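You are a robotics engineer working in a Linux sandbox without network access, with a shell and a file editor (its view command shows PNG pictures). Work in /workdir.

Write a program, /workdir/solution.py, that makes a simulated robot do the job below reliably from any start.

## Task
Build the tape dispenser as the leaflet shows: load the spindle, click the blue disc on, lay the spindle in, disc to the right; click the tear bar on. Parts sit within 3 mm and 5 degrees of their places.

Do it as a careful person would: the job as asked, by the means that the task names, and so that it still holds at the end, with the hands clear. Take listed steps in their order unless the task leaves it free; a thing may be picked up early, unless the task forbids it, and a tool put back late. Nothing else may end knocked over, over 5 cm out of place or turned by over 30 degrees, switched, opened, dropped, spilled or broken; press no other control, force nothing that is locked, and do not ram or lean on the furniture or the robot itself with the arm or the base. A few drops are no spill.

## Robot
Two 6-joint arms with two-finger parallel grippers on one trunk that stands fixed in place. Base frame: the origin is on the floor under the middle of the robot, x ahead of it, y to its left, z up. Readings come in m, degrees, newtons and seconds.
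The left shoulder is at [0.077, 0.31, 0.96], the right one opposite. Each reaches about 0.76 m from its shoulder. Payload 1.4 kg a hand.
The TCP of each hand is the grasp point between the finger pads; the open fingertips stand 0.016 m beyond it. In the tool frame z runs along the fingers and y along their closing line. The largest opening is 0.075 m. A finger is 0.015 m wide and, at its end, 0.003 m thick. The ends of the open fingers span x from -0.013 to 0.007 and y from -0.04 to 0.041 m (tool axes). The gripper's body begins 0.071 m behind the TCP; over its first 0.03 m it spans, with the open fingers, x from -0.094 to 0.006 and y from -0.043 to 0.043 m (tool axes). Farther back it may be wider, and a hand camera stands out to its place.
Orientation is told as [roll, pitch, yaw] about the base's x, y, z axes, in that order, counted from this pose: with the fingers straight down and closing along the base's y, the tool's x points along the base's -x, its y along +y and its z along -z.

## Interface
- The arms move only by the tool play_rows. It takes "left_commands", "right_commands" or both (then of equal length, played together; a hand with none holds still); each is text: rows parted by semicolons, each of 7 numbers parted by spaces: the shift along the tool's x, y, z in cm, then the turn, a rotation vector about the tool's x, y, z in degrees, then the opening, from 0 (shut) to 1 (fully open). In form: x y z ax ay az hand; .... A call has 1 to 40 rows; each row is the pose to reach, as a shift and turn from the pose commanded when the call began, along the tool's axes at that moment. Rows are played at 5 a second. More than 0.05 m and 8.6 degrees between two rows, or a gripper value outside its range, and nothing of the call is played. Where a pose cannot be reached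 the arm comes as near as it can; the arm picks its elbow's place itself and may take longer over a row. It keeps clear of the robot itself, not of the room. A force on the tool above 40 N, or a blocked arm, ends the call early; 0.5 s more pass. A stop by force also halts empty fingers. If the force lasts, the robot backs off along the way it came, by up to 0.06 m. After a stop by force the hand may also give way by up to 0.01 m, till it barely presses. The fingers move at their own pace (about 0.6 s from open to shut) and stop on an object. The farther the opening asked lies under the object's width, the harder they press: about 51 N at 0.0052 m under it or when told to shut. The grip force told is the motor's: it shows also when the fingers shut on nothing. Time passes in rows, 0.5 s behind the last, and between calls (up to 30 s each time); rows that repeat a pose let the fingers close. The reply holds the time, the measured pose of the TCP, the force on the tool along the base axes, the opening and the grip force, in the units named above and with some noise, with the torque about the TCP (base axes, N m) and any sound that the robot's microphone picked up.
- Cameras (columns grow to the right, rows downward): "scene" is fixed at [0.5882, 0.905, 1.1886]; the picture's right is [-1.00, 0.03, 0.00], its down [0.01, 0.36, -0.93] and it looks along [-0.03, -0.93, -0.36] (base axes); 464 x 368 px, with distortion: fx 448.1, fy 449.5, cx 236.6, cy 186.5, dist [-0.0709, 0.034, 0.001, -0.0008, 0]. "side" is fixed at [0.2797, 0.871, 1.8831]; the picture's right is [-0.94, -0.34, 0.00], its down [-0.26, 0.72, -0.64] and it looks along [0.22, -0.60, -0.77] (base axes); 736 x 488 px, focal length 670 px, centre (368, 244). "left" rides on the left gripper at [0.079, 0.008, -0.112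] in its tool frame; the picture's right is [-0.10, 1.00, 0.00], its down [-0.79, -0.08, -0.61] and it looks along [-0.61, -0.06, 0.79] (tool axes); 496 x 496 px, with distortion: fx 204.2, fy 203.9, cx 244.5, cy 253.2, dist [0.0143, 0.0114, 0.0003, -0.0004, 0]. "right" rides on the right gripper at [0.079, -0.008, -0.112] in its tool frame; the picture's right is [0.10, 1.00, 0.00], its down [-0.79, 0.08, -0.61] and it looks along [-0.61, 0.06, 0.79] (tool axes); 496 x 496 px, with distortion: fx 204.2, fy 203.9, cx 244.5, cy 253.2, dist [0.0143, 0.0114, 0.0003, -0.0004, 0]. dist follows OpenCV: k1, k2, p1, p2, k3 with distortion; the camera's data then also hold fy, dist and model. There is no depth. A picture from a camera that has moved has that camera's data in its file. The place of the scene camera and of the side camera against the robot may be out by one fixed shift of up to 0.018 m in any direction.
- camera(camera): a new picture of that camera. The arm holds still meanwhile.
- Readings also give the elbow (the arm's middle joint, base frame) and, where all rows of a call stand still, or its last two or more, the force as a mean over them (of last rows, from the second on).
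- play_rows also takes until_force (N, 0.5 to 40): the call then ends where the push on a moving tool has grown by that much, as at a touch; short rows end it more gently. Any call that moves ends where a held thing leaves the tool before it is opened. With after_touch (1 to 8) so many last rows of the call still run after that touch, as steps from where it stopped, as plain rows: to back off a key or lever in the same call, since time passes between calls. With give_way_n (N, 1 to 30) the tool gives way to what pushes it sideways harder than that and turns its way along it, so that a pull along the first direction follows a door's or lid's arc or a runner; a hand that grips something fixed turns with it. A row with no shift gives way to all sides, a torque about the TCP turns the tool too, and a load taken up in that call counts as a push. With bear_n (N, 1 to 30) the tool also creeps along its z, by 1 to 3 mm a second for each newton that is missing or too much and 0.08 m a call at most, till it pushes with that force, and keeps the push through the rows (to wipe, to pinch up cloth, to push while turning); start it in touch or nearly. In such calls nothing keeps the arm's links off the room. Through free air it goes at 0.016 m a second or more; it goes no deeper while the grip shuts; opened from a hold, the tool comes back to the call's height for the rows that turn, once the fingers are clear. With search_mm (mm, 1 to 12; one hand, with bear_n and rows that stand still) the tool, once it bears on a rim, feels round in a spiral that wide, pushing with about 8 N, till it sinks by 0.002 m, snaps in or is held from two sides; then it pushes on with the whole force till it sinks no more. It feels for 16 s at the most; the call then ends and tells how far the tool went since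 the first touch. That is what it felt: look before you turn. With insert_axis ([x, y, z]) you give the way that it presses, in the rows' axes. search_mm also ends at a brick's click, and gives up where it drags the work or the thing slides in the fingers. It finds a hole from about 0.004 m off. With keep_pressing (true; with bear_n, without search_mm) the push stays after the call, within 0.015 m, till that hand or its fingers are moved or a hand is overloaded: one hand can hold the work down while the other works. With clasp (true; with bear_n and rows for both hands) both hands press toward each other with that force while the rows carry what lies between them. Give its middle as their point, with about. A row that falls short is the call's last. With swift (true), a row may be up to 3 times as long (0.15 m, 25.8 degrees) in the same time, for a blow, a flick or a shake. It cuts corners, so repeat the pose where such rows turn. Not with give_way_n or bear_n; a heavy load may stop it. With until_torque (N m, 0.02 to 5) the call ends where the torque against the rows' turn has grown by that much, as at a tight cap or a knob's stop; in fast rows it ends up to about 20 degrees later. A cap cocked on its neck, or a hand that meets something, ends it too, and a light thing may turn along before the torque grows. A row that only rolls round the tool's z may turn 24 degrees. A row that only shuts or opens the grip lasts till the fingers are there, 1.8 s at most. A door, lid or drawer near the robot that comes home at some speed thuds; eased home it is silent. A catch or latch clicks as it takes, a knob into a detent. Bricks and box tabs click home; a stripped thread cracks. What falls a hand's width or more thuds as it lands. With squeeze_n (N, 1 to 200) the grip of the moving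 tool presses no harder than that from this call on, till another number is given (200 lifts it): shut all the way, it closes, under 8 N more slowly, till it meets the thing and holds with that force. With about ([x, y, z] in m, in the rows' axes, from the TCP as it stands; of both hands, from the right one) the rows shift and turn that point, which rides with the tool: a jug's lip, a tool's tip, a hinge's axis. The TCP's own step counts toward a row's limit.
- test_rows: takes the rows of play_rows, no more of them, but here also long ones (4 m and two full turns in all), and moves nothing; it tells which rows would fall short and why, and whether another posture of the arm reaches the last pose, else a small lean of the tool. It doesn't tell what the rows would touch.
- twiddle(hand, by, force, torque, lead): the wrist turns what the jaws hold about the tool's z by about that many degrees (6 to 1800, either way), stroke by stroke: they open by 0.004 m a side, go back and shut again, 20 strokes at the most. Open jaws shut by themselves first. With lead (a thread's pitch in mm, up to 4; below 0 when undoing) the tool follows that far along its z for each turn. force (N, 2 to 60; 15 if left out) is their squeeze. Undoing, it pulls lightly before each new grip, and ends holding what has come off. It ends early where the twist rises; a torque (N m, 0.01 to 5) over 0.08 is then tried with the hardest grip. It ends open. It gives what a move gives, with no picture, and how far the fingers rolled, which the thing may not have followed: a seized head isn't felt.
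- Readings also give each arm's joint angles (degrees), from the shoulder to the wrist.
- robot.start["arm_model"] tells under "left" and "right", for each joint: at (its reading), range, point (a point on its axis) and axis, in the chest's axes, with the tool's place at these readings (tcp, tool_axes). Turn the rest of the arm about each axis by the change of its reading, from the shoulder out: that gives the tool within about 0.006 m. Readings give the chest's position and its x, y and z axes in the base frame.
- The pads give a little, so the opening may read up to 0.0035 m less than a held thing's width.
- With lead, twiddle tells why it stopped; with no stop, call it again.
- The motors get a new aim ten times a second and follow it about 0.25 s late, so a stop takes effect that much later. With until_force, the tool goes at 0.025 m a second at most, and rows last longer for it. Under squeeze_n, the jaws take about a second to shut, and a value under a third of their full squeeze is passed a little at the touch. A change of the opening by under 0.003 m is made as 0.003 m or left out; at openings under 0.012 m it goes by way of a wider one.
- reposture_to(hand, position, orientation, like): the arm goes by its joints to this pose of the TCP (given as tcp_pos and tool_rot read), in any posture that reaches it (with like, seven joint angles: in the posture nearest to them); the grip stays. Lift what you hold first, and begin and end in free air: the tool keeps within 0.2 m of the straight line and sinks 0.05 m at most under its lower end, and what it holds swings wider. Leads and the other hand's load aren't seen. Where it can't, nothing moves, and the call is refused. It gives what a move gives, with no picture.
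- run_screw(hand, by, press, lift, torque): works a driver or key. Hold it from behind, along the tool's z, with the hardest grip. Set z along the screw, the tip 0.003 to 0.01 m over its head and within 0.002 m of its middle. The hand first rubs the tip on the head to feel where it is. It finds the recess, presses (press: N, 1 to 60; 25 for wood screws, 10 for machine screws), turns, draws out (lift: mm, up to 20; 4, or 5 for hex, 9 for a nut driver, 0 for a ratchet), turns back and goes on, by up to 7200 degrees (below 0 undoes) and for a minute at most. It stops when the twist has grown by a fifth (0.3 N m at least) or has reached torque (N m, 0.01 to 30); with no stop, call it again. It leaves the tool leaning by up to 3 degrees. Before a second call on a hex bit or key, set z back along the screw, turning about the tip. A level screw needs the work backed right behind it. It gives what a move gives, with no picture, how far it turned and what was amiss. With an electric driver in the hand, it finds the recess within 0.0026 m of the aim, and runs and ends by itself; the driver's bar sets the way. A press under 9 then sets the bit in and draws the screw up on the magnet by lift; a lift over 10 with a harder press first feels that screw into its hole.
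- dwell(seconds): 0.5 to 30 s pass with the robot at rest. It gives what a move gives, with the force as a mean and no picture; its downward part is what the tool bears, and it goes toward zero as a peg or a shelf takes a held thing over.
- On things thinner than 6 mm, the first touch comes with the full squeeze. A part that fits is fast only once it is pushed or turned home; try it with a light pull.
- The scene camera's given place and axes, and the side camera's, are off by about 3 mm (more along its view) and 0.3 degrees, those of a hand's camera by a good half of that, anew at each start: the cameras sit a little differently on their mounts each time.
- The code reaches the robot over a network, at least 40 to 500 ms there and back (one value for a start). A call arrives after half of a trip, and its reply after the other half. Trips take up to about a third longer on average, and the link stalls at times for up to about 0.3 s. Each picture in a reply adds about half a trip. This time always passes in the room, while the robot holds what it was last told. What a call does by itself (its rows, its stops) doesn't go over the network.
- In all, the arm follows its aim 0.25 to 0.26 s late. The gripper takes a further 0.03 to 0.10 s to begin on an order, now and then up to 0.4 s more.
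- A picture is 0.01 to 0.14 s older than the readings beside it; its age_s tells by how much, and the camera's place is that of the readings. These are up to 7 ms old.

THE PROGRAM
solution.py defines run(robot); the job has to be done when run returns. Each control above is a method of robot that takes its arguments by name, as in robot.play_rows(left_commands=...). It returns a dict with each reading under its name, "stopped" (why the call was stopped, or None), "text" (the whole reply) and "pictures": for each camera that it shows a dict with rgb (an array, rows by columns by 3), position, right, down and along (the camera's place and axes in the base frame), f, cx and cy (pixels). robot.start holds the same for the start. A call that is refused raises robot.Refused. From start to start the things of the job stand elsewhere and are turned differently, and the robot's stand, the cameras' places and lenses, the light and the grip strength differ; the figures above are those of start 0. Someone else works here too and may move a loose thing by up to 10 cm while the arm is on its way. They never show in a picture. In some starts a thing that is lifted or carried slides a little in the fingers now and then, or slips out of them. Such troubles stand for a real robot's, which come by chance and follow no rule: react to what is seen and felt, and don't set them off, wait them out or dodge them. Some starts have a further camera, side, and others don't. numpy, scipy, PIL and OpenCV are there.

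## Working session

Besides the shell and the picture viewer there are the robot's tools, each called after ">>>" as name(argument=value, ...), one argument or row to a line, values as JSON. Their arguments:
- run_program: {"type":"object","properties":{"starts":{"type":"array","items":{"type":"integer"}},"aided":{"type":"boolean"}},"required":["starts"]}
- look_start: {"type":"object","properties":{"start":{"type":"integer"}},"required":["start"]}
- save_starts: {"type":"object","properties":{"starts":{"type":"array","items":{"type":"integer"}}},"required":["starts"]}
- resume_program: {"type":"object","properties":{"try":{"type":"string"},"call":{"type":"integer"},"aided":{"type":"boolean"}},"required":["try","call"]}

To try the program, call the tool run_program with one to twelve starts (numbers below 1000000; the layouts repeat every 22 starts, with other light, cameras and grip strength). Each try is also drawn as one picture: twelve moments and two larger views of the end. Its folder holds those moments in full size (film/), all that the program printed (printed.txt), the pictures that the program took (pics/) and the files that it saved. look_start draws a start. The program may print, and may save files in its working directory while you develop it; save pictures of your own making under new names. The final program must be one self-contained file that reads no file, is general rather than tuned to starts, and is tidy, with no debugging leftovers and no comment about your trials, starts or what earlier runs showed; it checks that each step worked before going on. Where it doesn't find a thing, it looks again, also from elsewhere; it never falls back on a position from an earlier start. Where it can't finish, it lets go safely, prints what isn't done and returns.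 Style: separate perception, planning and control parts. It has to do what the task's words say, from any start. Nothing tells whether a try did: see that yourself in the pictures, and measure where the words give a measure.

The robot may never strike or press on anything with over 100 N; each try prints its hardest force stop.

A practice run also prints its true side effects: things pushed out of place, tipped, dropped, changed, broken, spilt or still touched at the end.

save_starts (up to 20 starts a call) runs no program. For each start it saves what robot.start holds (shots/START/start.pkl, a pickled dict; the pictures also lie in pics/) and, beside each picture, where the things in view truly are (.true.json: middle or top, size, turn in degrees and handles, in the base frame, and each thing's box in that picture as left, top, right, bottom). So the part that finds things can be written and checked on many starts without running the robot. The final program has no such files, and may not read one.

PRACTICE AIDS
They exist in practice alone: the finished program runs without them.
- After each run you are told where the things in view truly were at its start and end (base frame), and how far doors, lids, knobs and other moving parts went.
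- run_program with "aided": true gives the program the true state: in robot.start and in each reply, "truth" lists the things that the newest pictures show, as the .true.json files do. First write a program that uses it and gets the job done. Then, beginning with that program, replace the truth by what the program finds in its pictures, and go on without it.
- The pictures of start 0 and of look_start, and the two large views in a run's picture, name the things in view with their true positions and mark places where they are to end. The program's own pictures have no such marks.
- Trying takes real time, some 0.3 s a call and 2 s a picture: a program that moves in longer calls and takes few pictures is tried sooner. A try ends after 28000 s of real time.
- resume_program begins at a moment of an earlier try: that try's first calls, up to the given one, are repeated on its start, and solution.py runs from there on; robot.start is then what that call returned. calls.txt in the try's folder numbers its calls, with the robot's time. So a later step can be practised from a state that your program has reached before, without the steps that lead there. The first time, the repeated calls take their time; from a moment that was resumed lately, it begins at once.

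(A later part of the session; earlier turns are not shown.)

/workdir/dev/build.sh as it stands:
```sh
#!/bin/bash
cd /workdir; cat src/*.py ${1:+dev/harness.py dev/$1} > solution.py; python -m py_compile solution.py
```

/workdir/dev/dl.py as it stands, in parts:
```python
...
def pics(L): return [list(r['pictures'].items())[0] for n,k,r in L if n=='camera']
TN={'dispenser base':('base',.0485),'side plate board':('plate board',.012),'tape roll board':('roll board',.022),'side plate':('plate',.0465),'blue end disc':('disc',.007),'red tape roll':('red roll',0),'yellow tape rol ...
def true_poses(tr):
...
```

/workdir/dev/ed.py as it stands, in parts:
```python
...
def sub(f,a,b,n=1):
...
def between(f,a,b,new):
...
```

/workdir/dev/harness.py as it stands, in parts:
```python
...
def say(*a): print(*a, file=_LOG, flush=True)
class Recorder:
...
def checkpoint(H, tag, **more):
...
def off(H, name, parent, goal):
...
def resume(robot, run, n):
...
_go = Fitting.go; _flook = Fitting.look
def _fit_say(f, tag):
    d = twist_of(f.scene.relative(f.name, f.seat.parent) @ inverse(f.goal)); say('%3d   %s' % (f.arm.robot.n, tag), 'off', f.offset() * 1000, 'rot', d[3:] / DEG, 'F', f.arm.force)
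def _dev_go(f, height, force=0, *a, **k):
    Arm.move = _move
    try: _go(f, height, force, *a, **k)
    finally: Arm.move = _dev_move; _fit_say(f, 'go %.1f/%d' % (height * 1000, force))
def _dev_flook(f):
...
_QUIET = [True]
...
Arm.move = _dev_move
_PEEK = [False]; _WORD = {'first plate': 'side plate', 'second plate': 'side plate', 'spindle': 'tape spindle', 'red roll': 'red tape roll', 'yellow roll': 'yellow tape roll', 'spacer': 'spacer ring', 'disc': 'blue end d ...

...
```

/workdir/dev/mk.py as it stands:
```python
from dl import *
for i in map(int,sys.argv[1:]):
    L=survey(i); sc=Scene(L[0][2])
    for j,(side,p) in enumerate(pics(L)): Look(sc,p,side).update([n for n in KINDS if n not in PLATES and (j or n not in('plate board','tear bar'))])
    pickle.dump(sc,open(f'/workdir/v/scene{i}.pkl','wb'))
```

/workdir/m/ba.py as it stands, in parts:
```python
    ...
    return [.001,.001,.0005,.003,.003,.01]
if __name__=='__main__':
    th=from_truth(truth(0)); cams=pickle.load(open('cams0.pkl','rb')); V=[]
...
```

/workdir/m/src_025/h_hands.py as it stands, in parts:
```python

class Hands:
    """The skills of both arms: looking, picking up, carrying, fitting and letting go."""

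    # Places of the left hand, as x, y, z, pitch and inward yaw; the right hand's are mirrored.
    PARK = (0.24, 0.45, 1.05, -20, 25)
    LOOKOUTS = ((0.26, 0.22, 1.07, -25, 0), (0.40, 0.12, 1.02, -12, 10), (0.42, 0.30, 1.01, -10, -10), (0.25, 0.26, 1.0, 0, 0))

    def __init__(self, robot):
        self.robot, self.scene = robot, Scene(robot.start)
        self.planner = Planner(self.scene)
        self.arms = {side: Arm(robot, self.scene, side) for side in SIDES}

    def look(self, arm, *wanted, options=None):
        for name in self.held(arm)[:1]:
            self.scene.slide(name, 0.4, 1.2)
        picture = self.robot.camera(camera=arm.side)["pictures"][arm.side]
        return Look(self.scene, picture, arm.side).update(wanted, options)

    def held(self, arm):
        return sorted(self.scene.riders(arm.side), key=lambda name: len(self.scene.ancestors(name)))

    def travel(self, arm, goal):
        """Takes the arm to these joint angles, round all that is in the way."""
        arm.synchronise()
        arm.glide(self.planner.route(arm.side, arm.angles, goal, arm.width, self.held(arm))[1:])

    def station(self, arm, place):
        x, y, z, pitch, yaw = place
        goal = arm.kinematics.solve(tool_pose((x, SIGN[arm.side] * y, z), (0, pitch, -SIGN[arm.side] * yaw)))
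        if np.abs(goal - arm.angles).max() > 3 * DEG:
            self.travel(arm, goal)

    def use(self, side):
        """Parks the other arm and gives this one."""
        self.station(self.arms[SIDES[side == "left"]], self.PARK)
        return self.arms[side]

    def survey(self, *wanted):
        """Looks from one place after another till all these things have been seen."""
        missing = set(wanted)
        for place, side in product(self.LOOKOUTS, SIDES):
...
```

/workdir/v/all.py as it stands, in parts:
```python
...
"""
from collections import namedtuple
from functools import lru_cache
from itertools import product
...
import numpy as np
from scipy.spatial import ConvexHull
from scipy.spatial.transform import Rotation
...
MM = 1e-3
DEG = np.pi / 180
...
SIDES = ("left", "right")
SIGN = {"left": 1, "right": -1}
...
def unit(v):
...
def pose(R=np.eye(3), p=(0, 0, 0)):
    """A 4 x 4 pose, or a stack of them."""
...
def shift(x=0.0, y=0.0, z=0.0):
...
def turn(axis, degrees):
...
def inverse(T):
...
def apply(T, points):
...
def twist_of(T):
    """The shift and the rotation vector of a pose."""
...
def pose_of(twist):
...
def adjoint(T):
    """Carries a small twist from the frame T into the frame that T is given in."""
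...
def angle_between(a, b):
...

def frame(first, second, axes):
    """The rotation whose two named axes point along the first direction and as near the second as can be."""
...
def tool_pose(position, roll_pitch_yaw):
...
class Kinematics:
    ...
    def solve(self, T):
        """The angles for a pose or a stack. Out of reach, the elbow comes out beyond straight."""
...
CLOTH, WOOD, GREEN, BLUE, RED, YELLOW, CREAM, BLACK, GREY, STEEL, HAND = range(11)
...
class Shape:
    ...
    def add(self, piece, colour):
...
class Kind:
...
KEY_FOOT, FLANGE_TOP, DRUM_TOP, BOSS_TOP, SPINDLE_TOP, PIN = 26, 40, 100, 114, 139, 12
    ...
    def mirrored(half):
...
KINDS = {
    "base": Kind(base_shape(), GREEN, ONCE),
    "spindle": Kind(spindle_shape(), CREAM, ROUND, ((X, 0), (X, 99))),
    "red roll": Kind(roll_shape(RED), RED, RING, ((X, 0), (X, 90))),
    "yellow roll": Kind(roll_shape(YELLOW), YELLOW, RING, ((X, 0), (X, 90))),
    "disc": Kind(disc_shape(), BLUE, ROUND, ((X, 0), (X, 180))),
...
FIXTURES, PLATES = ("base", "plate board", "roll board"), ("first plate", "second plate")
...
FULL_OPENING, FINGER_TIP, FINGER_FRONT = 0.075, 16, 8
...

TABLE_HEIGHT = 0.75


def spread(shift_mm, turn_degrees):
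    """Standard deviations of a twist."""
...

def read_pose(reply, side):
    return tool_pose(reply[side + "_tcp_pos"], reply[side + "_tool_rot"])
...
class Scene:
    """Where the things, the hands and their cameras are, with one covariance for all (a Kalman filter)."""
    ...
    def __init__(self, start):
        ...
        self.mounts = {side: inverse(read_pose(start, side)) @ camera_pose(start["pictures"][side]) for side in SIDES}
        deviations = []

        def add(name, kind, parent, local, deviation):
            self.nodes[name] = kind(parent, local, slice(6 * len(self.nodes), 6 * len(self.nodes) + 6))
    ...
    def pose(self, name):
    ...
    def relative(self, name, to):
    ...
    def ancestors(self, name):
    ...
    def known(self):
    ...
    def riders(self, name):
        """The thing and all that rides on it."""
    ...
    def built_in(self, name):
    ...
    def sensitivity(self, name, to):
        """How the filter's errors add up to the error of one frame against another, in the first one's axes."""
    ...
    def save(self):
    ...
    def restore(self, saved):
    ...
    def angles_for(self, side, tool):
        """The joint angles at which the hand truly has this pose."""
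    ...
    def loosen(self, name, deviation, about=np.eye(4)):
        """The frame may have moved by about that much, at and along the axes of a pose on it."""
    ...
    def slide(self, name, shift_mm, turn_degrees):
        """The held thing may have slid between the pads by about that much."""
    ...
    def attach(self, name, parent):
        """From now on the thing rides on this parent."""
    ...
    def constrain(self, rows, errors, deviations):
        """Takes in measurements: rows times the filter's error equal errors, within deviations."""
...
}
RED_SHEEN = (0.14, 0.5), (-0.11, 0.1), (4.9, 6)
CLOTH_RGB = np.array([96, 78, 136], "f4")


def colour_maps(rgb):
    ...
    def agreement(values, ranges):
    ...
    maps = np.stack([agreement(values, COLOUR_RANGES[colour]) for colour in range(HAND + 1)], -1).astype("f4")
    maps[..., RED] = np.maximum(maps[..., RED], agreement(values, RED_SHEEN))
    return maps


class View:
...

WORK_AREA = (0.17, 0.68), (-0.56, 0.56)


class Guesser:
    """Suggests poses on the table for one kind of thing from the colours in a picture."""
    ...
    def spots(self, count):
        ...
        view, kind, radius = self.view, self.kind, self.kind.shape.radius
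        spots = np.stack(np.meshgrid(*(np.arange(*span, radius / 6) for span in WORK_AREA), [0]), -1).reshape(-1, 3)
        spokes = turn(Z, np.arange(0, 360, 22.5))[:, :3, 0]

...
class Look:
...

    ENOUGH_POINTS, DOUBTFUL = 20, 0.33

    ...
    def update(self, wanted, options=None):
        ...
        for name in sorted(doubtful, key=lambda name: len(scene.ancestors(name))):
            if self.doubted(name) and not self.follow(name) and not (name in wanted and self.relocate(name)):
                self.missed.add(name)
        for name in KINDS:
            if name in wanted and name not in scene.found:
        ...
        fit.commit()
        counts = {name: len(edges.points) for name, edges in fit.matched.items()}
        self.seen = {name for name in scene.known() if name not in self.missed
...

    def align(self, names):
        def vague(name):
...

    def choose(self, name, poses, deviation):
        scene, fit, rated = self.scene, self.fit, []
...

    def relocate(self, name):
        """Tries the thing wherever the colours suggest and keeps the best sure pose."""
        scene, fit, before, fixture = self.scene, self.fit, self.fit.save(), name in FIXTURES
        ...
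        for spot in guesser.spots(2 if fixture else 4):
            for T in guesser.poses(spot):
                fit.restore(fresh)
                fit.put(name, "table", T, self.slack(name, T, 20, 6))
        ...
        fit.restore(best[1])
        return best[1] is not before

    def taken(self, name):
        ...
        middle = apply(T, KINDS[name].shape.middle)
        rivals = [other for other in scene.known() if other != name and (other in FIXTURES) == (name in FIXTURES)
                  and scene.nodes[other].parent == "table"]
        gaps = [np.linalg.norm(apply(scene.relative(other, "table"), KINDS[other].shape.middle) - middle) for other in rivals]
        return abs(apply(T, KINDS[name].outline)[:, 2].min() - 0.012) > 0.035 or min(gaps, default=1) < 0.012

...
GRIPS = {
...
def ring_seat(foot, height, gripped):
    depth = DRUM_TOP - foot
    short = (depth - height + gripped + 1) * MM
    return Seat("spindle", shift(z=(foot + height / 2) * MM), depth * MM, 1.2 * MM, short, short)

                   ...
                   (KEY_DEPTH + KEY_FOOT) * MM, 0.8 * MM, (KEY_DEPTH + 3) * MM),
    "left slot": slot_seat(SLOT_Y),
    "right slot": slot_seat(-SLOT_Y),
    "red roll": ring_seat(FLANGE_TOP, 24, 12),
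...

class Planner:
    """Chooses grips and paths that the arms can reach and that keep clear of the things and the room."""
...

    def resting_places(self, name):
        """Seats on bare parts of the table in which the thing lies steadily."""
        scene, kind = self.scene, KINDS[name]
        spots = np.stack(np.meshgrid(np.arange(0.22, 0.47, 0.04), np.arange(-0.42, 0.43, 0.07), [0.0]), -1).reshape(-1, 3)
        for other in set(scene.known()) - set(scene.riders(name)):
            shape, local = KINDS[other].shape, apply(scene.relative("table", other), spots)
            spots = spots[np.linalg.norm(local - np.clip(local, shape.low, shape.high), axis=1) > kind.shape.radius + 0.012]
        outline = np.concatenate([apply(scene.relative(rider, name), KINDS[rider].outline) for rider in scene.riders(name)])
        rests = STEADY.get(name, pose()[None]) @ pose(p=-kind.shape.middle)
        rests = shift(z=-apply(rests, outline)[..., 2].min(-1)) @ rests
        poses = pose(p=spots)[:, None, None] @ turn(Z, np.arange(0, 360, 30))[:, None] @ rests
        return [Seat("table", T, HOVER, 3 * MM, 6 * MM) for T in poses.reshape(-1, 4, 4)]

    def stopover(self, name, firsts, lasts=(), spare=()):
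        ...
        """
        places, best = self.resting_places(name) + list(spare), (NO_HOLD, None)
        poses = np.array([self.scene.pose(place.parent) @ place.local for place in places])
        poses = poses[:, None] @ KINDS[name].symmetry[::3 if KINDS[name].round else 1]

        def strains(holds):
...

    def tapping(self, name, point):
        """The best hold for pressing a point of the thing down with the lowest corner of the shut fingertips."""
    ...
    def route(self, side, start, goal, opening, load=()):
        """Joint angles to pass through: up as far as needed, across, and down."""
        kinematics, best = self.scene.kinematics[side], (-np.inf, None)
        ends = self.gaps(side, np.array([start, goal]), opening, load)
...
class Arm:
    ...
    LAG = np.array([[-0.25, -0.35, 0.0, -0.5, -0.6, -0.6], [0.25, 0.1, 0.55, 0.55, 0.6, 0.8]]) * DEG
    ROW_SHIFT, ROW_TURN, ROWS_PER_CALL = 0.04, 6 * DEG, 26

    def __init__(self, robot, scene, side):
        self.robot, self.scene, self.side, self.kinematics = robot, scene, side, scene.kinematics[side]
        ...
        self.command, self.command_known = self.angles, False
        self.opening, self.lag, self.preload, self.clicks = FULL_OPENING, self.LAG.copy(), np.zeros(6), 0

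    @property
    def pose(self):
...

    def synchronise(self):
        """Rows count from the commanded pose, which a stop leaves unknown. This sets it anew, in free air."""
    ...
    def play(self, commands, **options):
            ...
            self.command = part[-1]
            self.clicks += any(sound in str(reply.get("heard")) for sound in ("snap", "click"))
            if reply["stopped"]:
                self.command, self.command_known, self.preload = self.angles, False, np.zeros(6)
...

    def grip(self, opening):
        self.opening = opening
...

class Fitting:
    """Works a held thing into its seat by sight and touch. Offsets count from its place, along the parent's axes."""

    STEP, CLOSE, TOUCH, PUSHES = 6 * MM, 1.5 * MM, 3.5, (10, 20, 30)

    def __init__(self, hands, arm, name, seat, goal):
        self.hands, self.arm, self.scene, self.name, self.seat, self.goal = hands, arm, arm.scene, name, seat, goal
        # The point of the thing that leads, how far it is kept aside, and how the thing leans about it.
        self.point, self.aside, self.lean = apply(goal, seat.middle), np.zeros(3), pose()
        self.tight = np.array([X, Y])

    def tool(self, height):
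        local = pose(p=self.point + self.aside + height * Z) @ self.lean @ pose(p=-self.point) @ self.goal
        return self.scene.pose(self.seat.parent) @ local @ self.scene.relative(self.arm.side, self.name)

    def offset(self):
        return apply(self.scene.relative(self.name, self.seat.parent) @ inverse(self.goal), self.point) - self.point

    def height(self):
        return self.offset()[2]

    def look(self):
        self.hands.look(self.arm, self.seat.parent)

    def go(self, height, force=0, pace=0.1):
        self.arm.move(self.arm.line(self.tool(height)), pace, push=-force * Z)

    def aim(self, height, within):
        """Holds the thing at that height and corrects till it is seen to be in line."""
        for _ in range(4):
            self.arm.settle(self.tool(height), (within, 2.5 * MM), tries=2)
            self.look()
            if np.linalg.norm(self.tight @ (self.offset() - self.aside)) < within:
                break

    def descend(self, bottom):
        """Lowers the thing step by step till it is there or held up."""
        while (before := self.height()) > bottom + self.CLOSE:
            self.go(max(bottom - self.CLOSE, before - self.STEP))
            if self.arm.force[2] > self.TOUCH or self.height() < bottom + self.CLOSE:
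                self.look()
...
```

```bash
cd /workdir/dev; export OMP_NUM_THREADS=1 OPENBLAS_NUM_THREADS=1; python - <<'E'
from ed import *
# colours
sub('d_','''RED_SHEEN = (0.14, 0.5), (-0.11, 0.1), (4.9, 6)
''','''RED_SHEEN = (0.14, 0.5), (-0.11, 0.1), (4.9, 6)
BLACK_SHADE = (-0.1, 0.24), (0, 0.5), (0, 3.62)
''')
sub('d_','''agreement(values, RED_SHEEN))
''','''agreement(values, RED_SHEEN))
    maps[..., BLACK] = np.maximum(maps[..., BLACK], agreement(values, BLACK_SHADE))
    maps[..., CLOTH] *= 1 - maps[..., BLACK]
''')
# bare cloth
sub('c_','''TABLE_HEIGHT = 0.75
''','''TABLE_HEIGHT = 0.75
WORK_AREA = (0.15, 0.68), (-0.56, 0.56)
''')
sub('e_','''WORK_AREA = (0.17, 0.68), (-0.56, 0.56)


''','')
sub('c_','''def read_pose(''','''def table_grid(step):
    return np.stack(np.meshgrid(*(np.arange(*span, step) for span in WORK_AREA), [0.0]), -1).reshape(-1, 3)


def read_pose(''')
sub('e_','''        spots = np.stack(np.meshgrid(*(np.arange(*span, radius / 6) for span in WORK_AREA), [0]), -1).reshape(-1, 3)
        spokes = turn''','''        spots, spokes = table_grid(radius / 6), turn''')
sub('c_','''        deviations = []

''','''        self.cells = table_grid(0.01)
        self.bare = np.zeros(len(self.cells), bool)  # where the cloth has been seen
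        deviations = []

''')
sub('e_','''        counts = {name: len''','''        self.map_cloth()
        counts = {name: len''')
sub('e_','''    def align(self, names):''','''    def map_cloth(self):
        view, points = self.view, apply(self.scene.relative("table", self.view.camera), self.scene.cells)
        pixels = view.project(points)
        in_sight = (points[:, 2] > 0.05) & view.shows(pixels, 4) & ~view.lookup(view.hidden, pixels)
        self.scene.bare |= in_sight & (view.lookup(view.colours, pixels)[:, CLOTH] > 0.5)

    def align(self, names):''')
sub('e_','''            if self.doubted(name) and not self.follow(name) and not (name in wanted and self.relocate(name)):
                self.missed.add(name)
''','''            if self.doubted(name) and not self.follow(name) and not self.trace(name, name in wanted):
                self.missed.add(name)
''')
sub('e_','''    def choose(self, name, poses, deviation):''','''    def trace(self, name, wanted):
        """Looks for a thing that isn't where it was: swung in the fingers, or put elsewhere."""
        scene, fit, before = self.scene, self.fit, self.fit.save()
        parent = scene.nodes[name].parent
        if parent in SIDES:
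            self.choose(name, turn(Y, np.arange(-60, 61, 15)) @ scene.nodes[name].local, spread(4, 5))
            if not (found := self.sure(name)):
                fit.restore(before)
            return found
        if wanted:
            return self.relocate(name)
        gone = parent == "table" and name not in FIXTURES and fit.support(scene.riders(name)).mean() < self.ABSENT
        return gone and self.relocate(name, scene.pose(name)[:2, 3])

    def choose(self, name, poses, deviation):''')
sub('e_','ENOUGH_POINTS, DOUBTFUL = 20, 0.33','ENOUGH_POINTS, DOUBTFUL, ABSENT, MOVED_BY = 20, 0.33, 0.15, 0.14')
sub('e_','''    def relocate(self, name):
        """Tries the thing wherever the colours suggest and keeps the best sure pose."""''','''    def relocate(self, name, near=None):
        """Tries the thing wherever the colours suggest, or only near a spot, and keeps the best sure pose."""''')
sub('e_','''            for T in guesser.poses(spot):
''','''            for T in guesser.poses(spot) if near is None or np.linalg.norm(spot[:2] - near) < self.MOVED_BY else ():
''')
sub('e_','''        rivals = [other for other in scene.known() if other != name and (other in FIXTURES) == (name in FIXTURES)
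                  and scene.nodes[other].parent == "table"]
''','''        rivals = [other for other in scene.known() if (other in FIXTURES) == (name in FIXTURES) and other not in scene.riders(name)]
''')
sub('e_','''        return abs(apply(T, KINDS[name].outline)[:, 2].min() - 0.012) > 0.035 or min(gaps, default=1) < 0.012''',
'''        return abs(apply(T, KINDS[name].outline)[:, 2].min() - 0.012) > 0.035 or min(gaps, default=1) < 0.008''')
# planning
between('f_','    def resting_places','        poses = pose(p=spots)','''    def resting_places(self, name):
        """Seats on bare parts of the table in which the thing lies steadily."""
        scene, spots = self.scene, table_grid(0.03)
        outline = np.concatenate([apply(scene.relative(rider, name), KINDS[rider].outline) for rider in scene.riders(name)])
        rests = STEADY.get(name, pose()[None]) @ pose(p=-KINDS[name].shape.middle)
        rests = shift(z=-apply(rests, outline)[..., 2].min(-1)) @ rests
        room = np.linalg.norm(apply(rests, outline)[..., :2], axis=-1).max() + 0.012
        spots = spots[(KDTree(scene.cells[~scene.bare]).query(spots)[0] > room) & (np.abs(spots[:, :2]) < 0.47).all(1)]
        for other in set(scene.known()) - set(scene.riders(name)):
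            shape, local = KINDS[other].shape, apply(scene.relative("table", other), spots)
            spots = spots[np.linalg.norm(local - np.clip(local, shape.low, shape.high), axis=1) > room]
        spots = spots[::1 + len(spots) // 50]
''')
sub('a_','from scipy.spatial import ConvexHull','from scipy.spatial import ConvexHull, KDTree')
sub('f_','''        places, best = self.resting_places(name) + list(spare), (NO_HOLD, None)
''','''        places, best = self.resting_places(name) + list(spare), (NO_HOLD, None)
        if not places:
            return best
''')
sub('f_','''    depth = DRUM_TOP - foot
    short = (depth - height + gripped + 1) * MM
    return Seat("spindle", shift(z=(foot + height / 2) * MM), depth * MM, 1.2 * MM, short, short)''','''    depth = DRUM_TOP - foot
    return Seat("spindle", shift(z=(foot + height / 2) * MM), depth * MM, 1.2 * MM, 0, (depth - height + gripped + 1) * MM)''')
sub('f_','''class Planner:''','''def misfit(scene, name, seat):
    """How far the thing is off its seat, along the parent's axes; by how many degrees; and the seat's nearest pose."""
    kind, T = KINDS[name], scene.relative(name, seat.parent)
    goals = seat.local @ kind.symmetry
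    turns = twist_of(inverse(goals) @ T)[:, 3:]
    k = np.linalg.norm(turns, axis=1).argmin()
    return apply(T, seat.middle) - apply(goals[k], seat.middle), np.linalg.norm(turns[k, :2 if kind.round else 3]) / DEG, goals[k]


def entered(scene, name, seat):
    offset, degrees, _ = misfit(scene, name, seat)
    return np.linalg.norm(offset[:2]) < 8 * MM and -6 * MM < offset[2] < seat.depth + 3 * MM and degrees < 25


def seated(scene, name, seat):
    """The spindle may stand on its key above the socket's floor."""
    offset, degrees, _ = misfit(scene, name, seat)
    height = seat.enough if seat is SEATS["socket"] else 2.5 * MM
    return np.linalg.norm(offset[:2]) < 3 * MM and abs(offset[2]) < height and degrees < 4.5


class Planner:''')
sub('f_','''        return best[1]
''','''        return np.array([start, goal]) if best[1] is None else best[1]
''') if False else None
sub('f_','''        kinematics, best = self.scene.kinematics[side], (-np.inf, None)''','''        kinematics, best = self.scene.kinematics[side], (-np.inf, np.array([start, goal]))''')
sub('f_','''    def tapping(self, name, point):''','''    def walled_in(self, name, seat, other, other_seat):
        """Whether the thing's seat is hard to get at once the other thing is in place."""
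        before = self.scene.save()
        self.scene.put(other, other_seat.parent, other_seat.local, 0)
        cost = min(hold.cost for hold in self.placings(name, GRIPS[name], seat))
        self.scene.restore(before)
        return cost > self.EASY

    def tapping(self, name, point):''')
# arm
sub('g_','''            self.clicks += any(sound in str(reply.get("heard")) for sound in ("snap", "click"))
''','''            self.listen(reply)
''')
sub('g_','''    def synchronise(self):''','''    def listen(self, reply):
        self.clicks += any(sound in str(reply.get("heard")) for sound in ("snap", "click"))

    def synchronise(self):''')
sub('g_','''self.LAG.copy(), np.zeros(6), 0
''','''self.LAG.copy(), np.zeros(6), 0
        self.hold = NO_HOLD
''')
sub('g_','''    ROW_SHIFT, ROW_TURN, ROWS_PER_CALL = 0.04, 6 * DEG, 26
''','''    ROW_SHIFT, ROW_TURN, ROWS_PER_CALL = 0.04, 6 * DEG, 26
    PUSHES, HARDEST = (10, 18, 25, 31, 37, 43, 49, 55), 35
''')
sub('g_','''    def grip(self, opening):''','''    def press(self, tool):
        """Pushes down at this pose, harder and harder till something clicks."""
        clicks, angles = self.clicks, self.line(tool)[-1:]
        for force in self.PUSHES:
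            if self.clicks == clicks and self.force[2] < self.HARDEST:
                self.move(angles, 0.1, push=-force * Z)

    def grip(self, opening):''')
between('g_','class Fitting:',None,'''class Fitting:
    """Works a held thing into its seat by sight and touch. Offsets count from its place, along the parent's axes."""

    STEP, CLOSE, TOUCH, TRIES = 6 * MM, 1.5 * MM, 3.5, 10

    def __init__(self, hands, arm, name, seat, goal):
        self.hands, self.arm, self.scene, self.name, self.seat, self.goal = hands, arm, arm.scene, name, seat, goal
        # The point of the thing that leads, how far it is kept aside, and how the thing leans about it.
        self.point, self.aside, self.lean = apply(goal, seat.middle), np.zeros(3), pose()
        self.tight = np.array([X, Y])

    def tool(self, height):
        local = pose(p=self.point + self.aside + height * Z) @ self.lean @ pose(p=-self.point) @ self.goal
        return self.scene.pose(self.seat.parent) @ local @ self.scene.relative(self.arm.side, self.name)

    def offset(self):
        return apply(self.scene.relative(self.name, self.seat.parent) @ inverse(self.goal), self.point) - self.point

    def height(self):
        return self.offset()[2]

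    def look(self):
        self.hands.confirm(self.arm, self.seat.parent)

    def go(self, height, pace=0.1):
        self.arm.move(self.arm.line(self.tool(height)), pace)

    def aim(self, height):
        """Holds the thing at that height and corrects till it is seen to be in line."""
        for _ in range(3):
            self.arm.settle(self.tool(height), (self.seat.within, 2.5 * MM), tries=2)
            self.look()
            if np.linalg.norm(self.tight @ (self.offset() - self.aside)) < max(self.seat.within, MM):
                break

    def descend(self, bottom):
        """Lowers the thing step by step till it is there or held up."""
        while (before := self.height()) > bottom + self.CLOSE:
            self.go(max(bottom - self.CLOSE, before - self.STEP))
            if self.arm.force[2] > self.TOUCH or not bottom + self.CLOSE < self.height() < before - self.CLOSE:
                self.look()
                if self.height() > max(before - self.CLOSE, bottom + self.CLOSE):
                    return False
        return True

    def sink(self, bottom):
        """Each time the thing is held up, lifts it off and tries again a little farther from the first aim."""
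        aside, height = self.aside, self.seat.depth
        for k in range(self.TRIES):
            bias = np.array([np.cos(2.4 * k), np.sin(2.4 * k), 0]) * np.sqrt(max(k - 1, 0)) * self.seat.within
            self.aside = aside + bias @ self.tight.T @ self.tight
            self.aim(height + 3.5 * MM)
            if self.descend(bottom):
                return
            height = self.height()
            self.go(height + 3 * MM)
        raise Setback(f"the {self.name} doesn't go in")

    def dip(self, entry):
        """Leans the thing so that the end nearer the camera leads."""
        eye = self.scene.relative(self.arm.side + " camera", self.seat.parent)[:3, 3]
        end = entry.ends[np.argmax(entry.ends @ (eye - self.point))]
        self.point, self.aside, self.tight = self.point + end, -entry.inset * unit(end), np.cross(Z, unit(end))[None]
        self.lean = turn(self.tight[0], entry.lean)

    def straighten(self, entry, bottom):
        """With the leading end in, slides it against the seat's end and rights the thing there."""
        height, lean, outward = self.height(), twist_of(self.lean), np.cross(self.tight[0], Z)
        self.aside = entry.inset * outward + self.offset() @ self.tight.T @ self.tight
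        for share in (0, 0.5, 1):
            self.lean = pose_of((1 - share) * lean)
            self.go(height - share * np.clip(height - bottom, 0, 5 * MM), pace=0.15)
        self.point, self.aside, self.tight = apply(self.goal, self.seat.middle), np.zeros(3), np.array([X, Y])
        self.look()

    def insert(self):
        """Takes the thing as far down as the fingers can go, which depends on how deep it sits in them."""
        seat, tools = self.seat, self.goal @ np.array([self.arm.hold.grip.tool, self.scene.relative(self.arm.side, self.name)])
        bottom = seat.short + (seat.parent == "spindle") * (tools[0, 2, 3] - tools[1, 2, 3])
        enough = max(seat.enough, bottom)
        if seat.entry:
            self.dip(seat.entry)
            self.sink(seat.depth - seat.entry.bite)
            self.straighten(seat.entry, bottom)
        else:
            self.sink(enough)
        if not self.descend(bottom) and self.height() > enough + self.CLOSE:
            raise Setback(f"the {self.name} sticks on its way in")
''')
open('/workdir/src/h_hands.py','w').write('''

class Hands:
    """The skills of both arms: looking, picking up, carrying, letting go and pressing down."""

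    # Places of the left hand, as x, y, z, pitch and inward yaw; the right hand's are mirrored.
    PARK = (0.24, 0.45, 1.05, -20, 25)
    LOOKOUTS = ((0.26, 0.22, 1.07, -25, 0), (0.40, 0.12, 1.02, -12, 10), (0.42, 0.30, 1.01, -10, -10), (0.25, 0.26, 1.0, 0, 0))

    def __init__(self, robot):
        self.robot, self.scene = robot, Scene(robot.start)
        self.planner = Planner(self.scene)
        self.arms = {side: Arm(robot, self.scene, side) for side in SIDES}
        self.missed = set()

    def held(self, arm):
        """What is in the fingers, then all that rides on it."""
        return sorted(self.scene.riders(arm.side), key=lambda name: len(self.scene.ancestors(name)))

    def hold(self, arm):
        """How the arm holds its load: as planned, unless the thing has slid far."""
        tool, grip = self.scene.relative(arm.side, self.held(arm)[0]), arm.hold.grip
        if differ(grip.tool, tool, 6 * MM, 10):
            arm.hold = Hold(0, arm.side, grip._replace(tool=tool))
        return arm.hold._replace(cost=0)

    def look(self, arm, *wanted, options=None):
        for name in self.held(arm)[:1]:
            self.scene.slide(name, 0.4, 1.2)
        reply = self.robot.camera(camera=arm.side)
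        arm.listen(reply)
        look = Look(self.scene, reply["pictures"][arm.side], arm.side).update(wanted, options)
        self.missed = (self.missed - look.seen) | (look.missed & set(wanted))
        return look

    def confirm(self, arm, name):
        """Looks whether the thing is still about where the plan has it."""
        before = self.scene.relative(name, "table")
        look = self.look(arm, *KINDS.keys() & {name})
        if name in look.missed:
            raise Setback(f"the {name} isn't where it was")
        if differ(before, self.scene.relative(name, "table"), 0.015, 15):
            raise Setback(f"the {name} has moved")

    def travel(self, arm, goal):
        """Takes the arm to these joint angles, round all that is in the way."""
        arm.synchronise()
        arm.glide(self.planner.route(arm.side, arm.angles, goal, arm.width, self.held(arm))[1:])

    def station(self, arm, place):
        x, y, z, pitch, yaw = place
        goal = arm.kinematics.solve(tool_pose((x, SIGN[arm.side] * y, z), (0, pitch, -SIGN[arm.side] * yaw)))
        if np.abs(goal - arm.angles).max() > 3 * DEG:
            self.travel(arm, goal)

    def use(self, side):
        """Parks the other arm and gives this one."""
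        self.station(self.arms[SIDES[side == "left"]], self.PARK)
        return self.arms[side]

    def survey(self, wanted, views=1):
        """Looks from one place after another, from that many at least, till all these things have been seen."""
        missing = set(wanted)
        for count, (place, side) in enumerate(product(self.LOOKOUTS, SIDES), 1):
            arm = self.use(side)
            if not self.held(arm):
                arm.opening = FULL_OPENING
            self.station(arm, place)
            missing -= self.look(arm, *wanted).seen
            missing |= self.missed & set(wanted)
            if not missing and count >= views:
                return
        self.scene.found -= missing & self.missed
        raise Setback("can't see the " + ", ".join(sorted(missing)))

    def pick(self, name, hold):
        scene, grip, arm = self.scene, hold.grip, self.use(hold.side)
        arm.opening = FULL_OPENING
        self.travel(arm, scene.angles_for(arm.side, scene.pose(name) @ grip.tool @ shift(z=-STAND_OFF)))
        self.confirm(arm, name)
        arm.opening, near = grip.opening, shift(z=-0.022)
        arm.settle(scene.pose(name) @ grip.tool @ near, tries=1, pace=0.25)
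        self.confirm(arm, name)
        arm.settle(scene.pose(name) @ grip.tool @ near, (MM, 3 * MM), tries=1 + 2 * (grip.opening - grip.width < 0.01))
        arm.settle(scene.pose(name) @ grip.tool, tries=3, pace=0.25)
        arm.grip(0)
        if not -3.5 * MM < arm.width - grip.width < 2.5 * MM:
            raise Setback(f"the fingers didn't close on the {name}")
        scene.loosen(name, spread((0.6, 1.5, 0.6), (2, 1.2, 2)), scene.relative(arm.side, name))
        scene.attach(name, arm.side)
        rows = (adjoint(inverse(grip.tool)) @ scene.sensitivity(name, arm.side))[1::2]
        scene.constrain(rows, -twist_of(scene.relative(name, arm.side) @ grip.tool)[1::2], spread(0.3, 0.8)[1::2])
        arm.hold = hold
        self.look(arm)
        arm.move(arm.line(shift(z=LIFT) @ arm.pose), pace=0.3)
        self.look(arm)
        return arm

    def hover(self, arm, seat):
        """Brings the held thing over its seat."""
        name = self.held(arm)[0]
        cost, goal = self.planner.placing(name, self.hold(arm), seat)
        if cost == np.inf:
            raise Setback(f"the {name} can't be put there as it is held")
        fitting = Fitting(self, arm, name, seat, goal)
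        self.travel(arm, self.scene.angles_for(arm.side, fitting.tool(seat.depth + HOVER)))
        self.scene.slide(name, 1.5, 4)
        fitting.look()
        return fitting

    def release(self, fitting):
        scene, arm, name = self.scene, fitting.arm, fitting.name
        arm.relax()
        height = fitting.height()
        scene.attach(name, fitting.seat.parent)
        arm.grip(min(arm.width + 0.012, FULL_OPENING))
        arm.move(arm.line(arm.pose @ shift(z=-STAND_OFF)), pace=0.3)
        self.inspect(arm, name, fitting.seat, fitting.goal, height)

    def inspect(self, arm, name, seat, goal, height):
        """Looks how far the thing has gone down from that height; a ring may also hang askew on the drum."""
        scene = self.scene
        poses = shift(z=np.arange(0, max(height, 0) + 4 * MM, 6 * MM)) @ goal
        if name in RINGS:
            askew = turn(turn(Z, [0, 90, 180, 270])[:, :3, 0], 14 if name == "spacer" else 5)
            poses = np.r_[poses, (poses[2::2, None] @ askew).reshape(-1, 4, 4)]
        look = self.look(arm, name, options=(name, poses, spread((0.7, 0.7, 3), (3, 3, 1))))
        if name in look.missed or not entered(scene, name, seat):
            scene.attach(name, "table")
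        elif scene.built_in(name) and seated(scene, name, seat):
            scene.put(name, seat.parent, goal, spread(0.5, 0.5 if seat.parent == "spindle" else 1))

    def tap(self, name, seat, click):
        """Presses the highest side of a thing down into its seat with the shut fingertips."""
        scene, point = self.scene, np.multiply(TAP_POINTS[name], MM)
        offset, _, goal = misfit(scene, name, seat)
        points, homes = (apply(scene.pose(seat.parent) @ T @ KINDS[name].symmetry, point)
                         for T in (scene.relative(name, seat.parent), goal))
        top = points[points[:, 2].argmax()]
        home = homes[np.linalg.norm(homes - top + offset[2] * Z, axis=1).argmin()]
        hold, drop = self.planner.tapping(name, home), max(top[2] - home[2], 0)
        if hold.side is None or hold.cost == np.inf:
            raise Setback(f"no arm can get at the {name}")
        arm, tool = self.use(hold.side), scene.relative(name, seat.parent) @ hold.grip.tool

        def above(height):
            return shift(z=height) @ scene.pose(seat.parent) @ tool

        arm.opening = 0
        self.travel(arm, scene.angles_for(arm.side, above(drop + HOVER)))
        self.confirm(arm, seat.parent)
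        arm.settle(above(drop + 6 * MM), (MM, 2.5 * MM))
        for height in np.linspace(drop, -MM, 2 + int(drop / Fitting.STEP)):
            if arm.force[2] < 18:
                arm.move(arm.line(above(height)), 0.15)
        if click:
            arm.press(above(-MM))
        arm.move(arm.line(above(drop + HOVER)), 0.3)
        self.inspect(arm, name, seat, goal, offset[2])

    def recover(self):
        """After a setback: sees what is still in the fingers and takes the hands out of the work."""
        for arm in self.arms.values():
            for name in self.held(arm)[:1]:
                arm.grip(0)
                if arm.width < 2 * MM:
                    self.scene.attach(name, "table")
                    self.scene.found.discard(name)
            if arm.pose[2, 3] < TABLE_HEIGHT + 0.19:
                if self.held(arm):
                    way = shift(z=LIFT) @ arm.pose
                else:
                    arm.grip(min(max(arm.opening, arm.width + 0.012), FULL_OPENING))
                    way = arm.pose @ shift(z=-STAND_OFF)
                arm.move(arm.line(way), pace=0.3)
''')
sub('a_','''def frame(first''','''def differ(a, b, metres, degrees):
    gap = twist_of(inverse(a) @ b)
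    return np.linalg.norm(gap[:3]) > metres or np.linalg.norm(gap[3:]) > degrees * DEG


def frame(first''')
open('/workdir/src/i_job.py','w').write('''

# Each step by its seat: what it is, and the parts that may go there.
STEPS = {
    "socket": ("stand the spindle in its socket", ("spindle",)),
    "left slot": ("stand a side plate in the left slot", PLATES),
    "right slot": ("stand a side plate in the right slot", PLATES),
    "red roll": ("put the red roll on the spindle", ("red roll",)),
    "spacer": ("put the spacer on the spindle", ("spacer",)),
    "yellow roll": ("put the yellow roll on the spindle", ("yellow roll",)),
    "boss": ("click the blue disc on", ("disc",)),
    "notches": ("lay the spindle in, disc to the right", ("spindle",)),
    "ridge": ("click the tear bar on", ("tear bar",)),
}
CLICKING = ("disc", "tear bar")


class Job:
    """Always works at the first step that the scene shows to be undone."""

    ATTEMPTS = 12

    def __init__(self, robot):
        self.robot, self.hands = robot, Hands(robot)
        self.scene, self.planner = self.hands.scene, self.hands.planner
        self.clicked, self.attempts, self.taps = set(), Counter(), Counter()

    def occupant(self, step):
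        """The part that has entered the step's seat, if any."""
        scene, seat = self.scene, SEATS[step]
        for name in STEPS[step][1]:
            if name in scene.found and scene.nodes[name].parent not in SIDES and entered(scene, name, seat):
                if scene.nodes[name].parent != seat.parent:
                    scene.attach(name, seat.parent)
                return name
        return None

    def done(self, step):
        name = self.occupant(step)
        if name is None:
            return step == "socket" and "disc" in self.clicked
        return seated(self.scene, name, SEATS[step]) and (name in self.clicked or name not in CLICKING)

    def undone(self):
        return [step for step in STEPS if not self.done(step)]

    def advance(self, step):
        """Does the next thing that the step needs."""
        hands, seat = self.hands, SEATS[step]
        lost = {seat.parent, *STEPS[step][1]} & (KINDS.keys() - self.scene.known() | hands.missed)
        name = self.occupant(step)
        if lost:
            hands.survey(lost)
        elif name in TAP_POINTS and self.taps[name] < 3:
            self.taps[name] += 1
            with self.listening(name):
                hands.tap(name, seat, click=name in CLICKING and name not in self.clicked)
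        elif step == "notches" and not self.occupant("ridge") and self.planner.walled_in("tear bar", SEATS["ridge"], "spindle", seat):
            self.bring("ridge", click=False)
        elif STEPS[step][1] is PLATES and self.occupant("notches"):
            raise Setback("the spindle lies on the plates")
        else:
            self.bring(step, click=step in ("boss", "ridge"))

    @contextmanager
    def listening(self, name):
        """Notes whether the thing clicks meanwhile."""
        before = sum(arm.clicks for arm in self.hands.arms.values())
        try:
            yield
        finally:
            if name in CLICKING and sum(arm.clicks for arm in self.hands.arms.values()) > before:
                self.clicked.add(name)

    def plan(self, step):
        """Which part to take, how, and where to: into the step's seat or to a stopover."""
        hands, names, plans = self.hands, set(STEPS[step][1]), []
        spare = [SEATS["right slot"]] if step == "left slot" and not self.occupant("right slot") else []
        if step == "right slot":
            names.discard(self.occupant("left slot"))
        loads = {hands.held(arm)[0]: arm for arm in hands.arms.values() if hands.held(arm)}
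        for name in sorted(names & {self.occupant(step)} or names & set(loads) or names):
            family = GRIPS["reel" if step == "notches" else name]
            holds = [hands.hold(loads[name])] if name in loads else self.planner.pickings(name, family)
            plans.append((name, *self.planner.transfer(name, family, SEATS[step], holds, spare)))
        name, hold, place = min(plans, key=lambda plan: plan[1].cost)
        for other in loads:
            if other != name or hold is NO_HOLD:
                return other, *self.planner.stopover(other, [hands.hold(loads[other])])
        return name, hold, place

    def bring(self, step, click):
        hands, (name, hold, place) = self.hands, self.plan(step)
        self.taps[name] = 0
        if hold is NO_HOLD:
            self.scene.loosen(name, spread(3, 6))
            hands.survey([name], views=4)
            raise Setback(f"found no way to take the {name}")
        arm = hands.arms[hold.side] if hands.held(hands.arms[hold.side]) else hands.pick(name, hold)
        fitting = hands.hover(hands.use(arm.side), place)
        with self.listening(name):
            fitting.insert()
        if click and place is SEATS[step] and name not in self.clicked:
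            with self.listening(name), suppress(Setback):
                arm.press(fitting.tool(-MM))
            if name not in self.clicked:
                raise Setback(f"the {name} doesn't click")
        hands.release(fitting)

    def attempt(self, action, *arguments):
        """Runs an action; if it meets a setback, says so and frees the hands."""
        try:
            action(*arguments)
        except (Setback, self.robot.Refused) as setback:
            print("Setback:", setback)
            with suppress(Setback, self.robot.Refused):
                self.hands.recover()

    def build(self):
        while (undone := self.undone()) and self.attempts[undone[0]] < self.ATTEMPTS:
            self.attempts[undone[0]] += 1
            self.attempt(self.advance, undone[0])

    def clear(self, arm):
        """Puts down what the arm still holds and parks it."""
        hands = self.hands
        for name in hands.held(arm)[:1]:
            hold, place = self.planner.stopover(name, [hands.hold(arm)])
            if hold is NO_HOLD:
                raise Setback(f"found no place to put the {name} down")
            fitting = hands.hover(hands.use(arm.side), place)
            fitting.insert()
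            hands.release(fitting)
        arm.opening = FULL_OPENING
        hands.station(arm, hands.PARK)

    def run(self):
        self.attempt(self.hands.survey, KINDS, 4)
        self.build()
        if not self.undone():
            self.attempt(self.hands.survey, ("base", "spindle", "tear bar", *PLATES), 2)
            self.build()
        for arm in 2 * list(self.hands.arms.values()):
            self.attempt(self.clear, arm)
        undone = [STEPS[step][0] for step in self.undone()]
        print("Not done: " + "; ".join(undone) if undone else "The tape dispenser is built.")


def run(robot):
    Job(robot).run()
''')
sub('a_','''from collections import namedtuple
''','''from collections import Counter, namedtuple
from contextlib import contextmanager, suppress
''')
E
python - <<'E'
s=open('harness.py').read()
s=s.replace('''def _dev_go(f, height, force=0, *a, **k):
    Arm.move = _move
    try: _go(f, height, force, *a, **k)
    finally: Arm.move = _dev_move; _fit_say(f, 'go %.1f/%d' % (height * 1000, force))''','''def _dev_go(f, height, *a, **k):
    Arm.move = _move
    try: _go(f, height, *a, **k)
    finally: Arm.move = _dev_move; _fit_say(f, 'go %.1f' % (height * 1000))''')
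s+='''

_advance = Job.advance
def _dev_advance(J, step):
    J.attempts[step] -= 1; checkpoint(J.hands, 'STEP %s #%d t=%.0fs' % (step, J.attempts[step], _time.time() - _T0), job=J); J.attempts[step] += 1
    _advance(J, step)
Job.advance = _dev_advance; _T0 = _time.time()
_plan = Job.plan
def _dev_plan(J, step):
    name, hold, place = r = _plan(J, step)
    say('PLAN', name, hold.side, 'cost %.1f' % hold.cost, hold.side and 'pitch %.0f w %.0f' % (angle_between(hold.grip.tool[:3, 2], -Z), hold.grip.width * 1000), '' if place is SEATS[step] or place is None else 'via %s %s' % (place.parent, place.local[:3, 3] * 1000))
    return r
Job.plan = _dev_plan
_inspect = Hands.inspect
def _dev_inspect(H, arm, name, seat, goal, height):
    _put = H.scene.put
    def put(n, parent, local, dev):
        if local is goal: say('INSPECT', name, off(H, name, seat.parent, goal))
        _put(n, parent, local, dev)
    H.scene.put = put
    _l = H.look
    def look(*a, **k):
        del H.scene.put, H.look
        r = _l(*a, **k); H.scene.put = put; return r
    H.look = look
    try: _inspect(H, arm, name, seat, goal, height)
    finally:
        for o, k in ((H.scene, 'put'), (H, 'look')): vars(o).pop(k, None)
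    if not (H.scene.built_in(name) and seated(H.scene, name, seat)): say('INSPECT not snapped', name, H.scene.nodes[name].parent, off(H, name, seat.parent, goal))
Hands.inspect = _dev_inspect
_recover = Hands.recover
def _dev_recover(H): say('SETBACK', _sys.exc_info()[1]); _recover(H)
Hands.recover = _dev_recover
_press = Arm.press
def _dev_press(arm, tool):
    _QUIET[0] = False
    try: _press(arm, tool)
    finally: _QUIET[0] = True
Arm.press = _dev_press
def resume_job(robot, run, n):
    H, more = resume(robot, run, n); J = more['job']; _survey = H.survey
    J.build()
    if not J.undone(): J.attempt(H.survey, ("base", "spindle", "tear bar", *PLATES), 2); J.build()
    for arm in 2 * list(H.arms.values()): J.attempt(J.clear, arm)
    print('undone', J.undone())
'''
open('harness.py','w').write(s)
E
cat > full.py <<'E'
def run(robot):
    try: Job(Recorder(robot)).run()
    except Exception: _tb.print_exc()
    say('END t=%.0fs' % (_time.time() - _T0))
E
./build.sh full.py; cat > p1.py <<'E'
from dl import *
import dl, __main__
def load(i):
    class Un(pickle.Unpickler):
        def find_class(s,m,n): return getattr(dl,n) if m in('dl','__main__') else super().find_class(m,n)
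    return Un(open(f'/workdir/v/scene{i}.pkl','rb')).load()
def pitch(g): return np.arccos(np.clip(-g.tool[2,2],-1,1))/DEG
if __name__=='__main__':
  for i in map(int,sys.argv[1:]):
    sc=load(i); P=Planner(sc); out='%2d'%i; t=time.time()
    def move(name,fam,seat,spare=()):
        global out
        S=SEATS[seat]; G=GRIPS[fam or name]; out+='|%s '%seat[:2]
        for k in range(4):
            p,s=P.transfer(name,G,S,P.pickings(name,G),spare)
            out+='%s%.0f%s:%.1f '%(p.side[0],pitch(p.grip),'W'*(p.grip.width>0.05),p.cost) if p.side else 'NONE '
            if s is S: break
            sc.put(name,s.parent,s.local,spread(1,1)); out+='>(%.2f %.2f t%.0f) '%(*s.local[:2,3],angle_between(s.local[:3,2],Z))
        sc.put(name,S.parent,S.local,spread(1,1))
    out+=' %d%d spots %d '%(entered(sc,'spindle',SEATS['socket']),seated(sc,'spindle',SEATS['socket']),len(P.resting_places('tear bar'))/24)
    sc.put('spindle','roll board',SEATS['socket'].local,spread(1,1))
    move('first plate',0,'left slot',[SEATS['right slot']]); move('second plate',0,'right slot')
    for n,s in (('red roll',)*2,('spacer',)*2,('yellow roll',)*2,('disc','boss')): sc.put(n,SEATS[s].parent,SEATS[s].local,spread(1,1))
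    if P.walled_in('tear bar',SEATS['ridge'],'spindle',SEATS['notches']): move('tear bar',0,'ridge'); move('spindle','reel','notches')
    else: move('spindle','reel','notches'); move('tear bar',0,'ridge')
    print(out,'%.0fs'%(time.time()-t),flush=True)
E
(python mk.py $(seq 0 10); python p1.py $(seq 0 10) > ../v/p1a.txt 2>&1) & (python mk.py $(seq 11 21); python p1.py $(seq 11 21) > ../v/p1b.txt 2>&1); wait; cat ../v/p1a.txt ../v/p1b.txt
```

```text
 0 00 spots 25 |le r30:1.1 |ri r20:0.4 |no r40:4.9 |ri r10:2.9  1s
 1 00 spots 25 |le r30:1.1 |ri r50:2.8 |ri r0:11.4 >(0.30 0.04 t0) l40W:5.3 |no l30:4.8  4s
 2 00 spots 44 |le r30:1.2 |ri r10:0.4 |no r40:4.9 |ri r110W:19.3 >(0.37 -0.32 t90) r40W:12.4 >(0.30 -0.35 t0) r10:0.9  6s
 3 11 spots 41 |le r30:1.0 |ri r20:0.4 |no r40:4.9 |ri r10:2.0  1s
 4 00 spots 29 |le r55:7.3 |ri r35:2.3 |no r40:5.1 |ri r90W:14.6 >(0.27 0.08 t90) l70W:5.4  3s
 5 11 spots 45 |le r10:0.1 |ri r10:0.1 |no l30:4.2 |ri l40:4.2  1s
 6 11 spots 28 |le r45:3.1 |ri r30:0.9 |no r40:4.8 |ri r80W:14.4 >(0.30 0.08 t90) l60W:5.6  3s
 7 11 spots 26 |le r30:1.0 |ri r20:0.4 |no r40:5.0 |ri r0:3.7  1s
 8 00 spots 31 |le r10:0.1 |ri r20:0.4 |ri r70W:6.2 |no l30:5.2  1s
 9 00 spots 31 |le r35:2.8 |ri r30:0.9 |no r40:5.0 |ri r70W:6.9  1s
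10 00 spots 46 |le r30:1.0 |ri r10:0.2 |no r40:4.9 |ri r10:2.4  1s
11 11 spots 45 |le r20:0.4 |ri r10:0.1 |no r30:4.7 |ri r0:2.4  1s
12 11 spots 39 |le r20:1.2 |ri r40:2.2 |no l40:4.9 |ri r10:10.6 >(0.33 0.10 t0) r50:3.5  3s
13 11 spots 48 |le r30:7.6 >(0.04 -0.05 t0) l35:2.2 |ri r30:1.4 |no l60:6.6 |ri r20:2.2  1s
14 11 spots 38 |le r30:1.0 |ri r20:0.4 |no r40:5.0 |ri r10:2.7  1s
15 00 spots 39 |le r10:0.1 |ri r10:0.2 |no l30:4.3 |ri r40:5.9  1s
16 11 spots 32 |le l45:4.6 |ri r55:7.5 |no r60:6.3 |ri l20:4.2  1s
17 00 spots 43 |le r35:2.3 |ri r30:0.8 |no r40:5.0 |ri r10:3.5  1s
18 00 spots 32 |le r55:7.7 |ri r35:2.6 |no r50:5.8 |ri l40:4.3  1s
19 11 spots 30 |le r20:0.4 |ri r10:0.1 |no r30:4.8 |ri r20:3.0  1s
20 00 spots 28 |le r20:0.4 |ri r20:0.3 |no r40:4.9 |ri r110W:16.2 >(0.33 -0.43 t90) r50W:5.5  4s
21 00 spots 26 |le r35:2.4 |ri r20:0.8 |no r40:4.9 |ri r100W:14.5 >(0.24 -0.37 t90) r50W:5.5  3s
```

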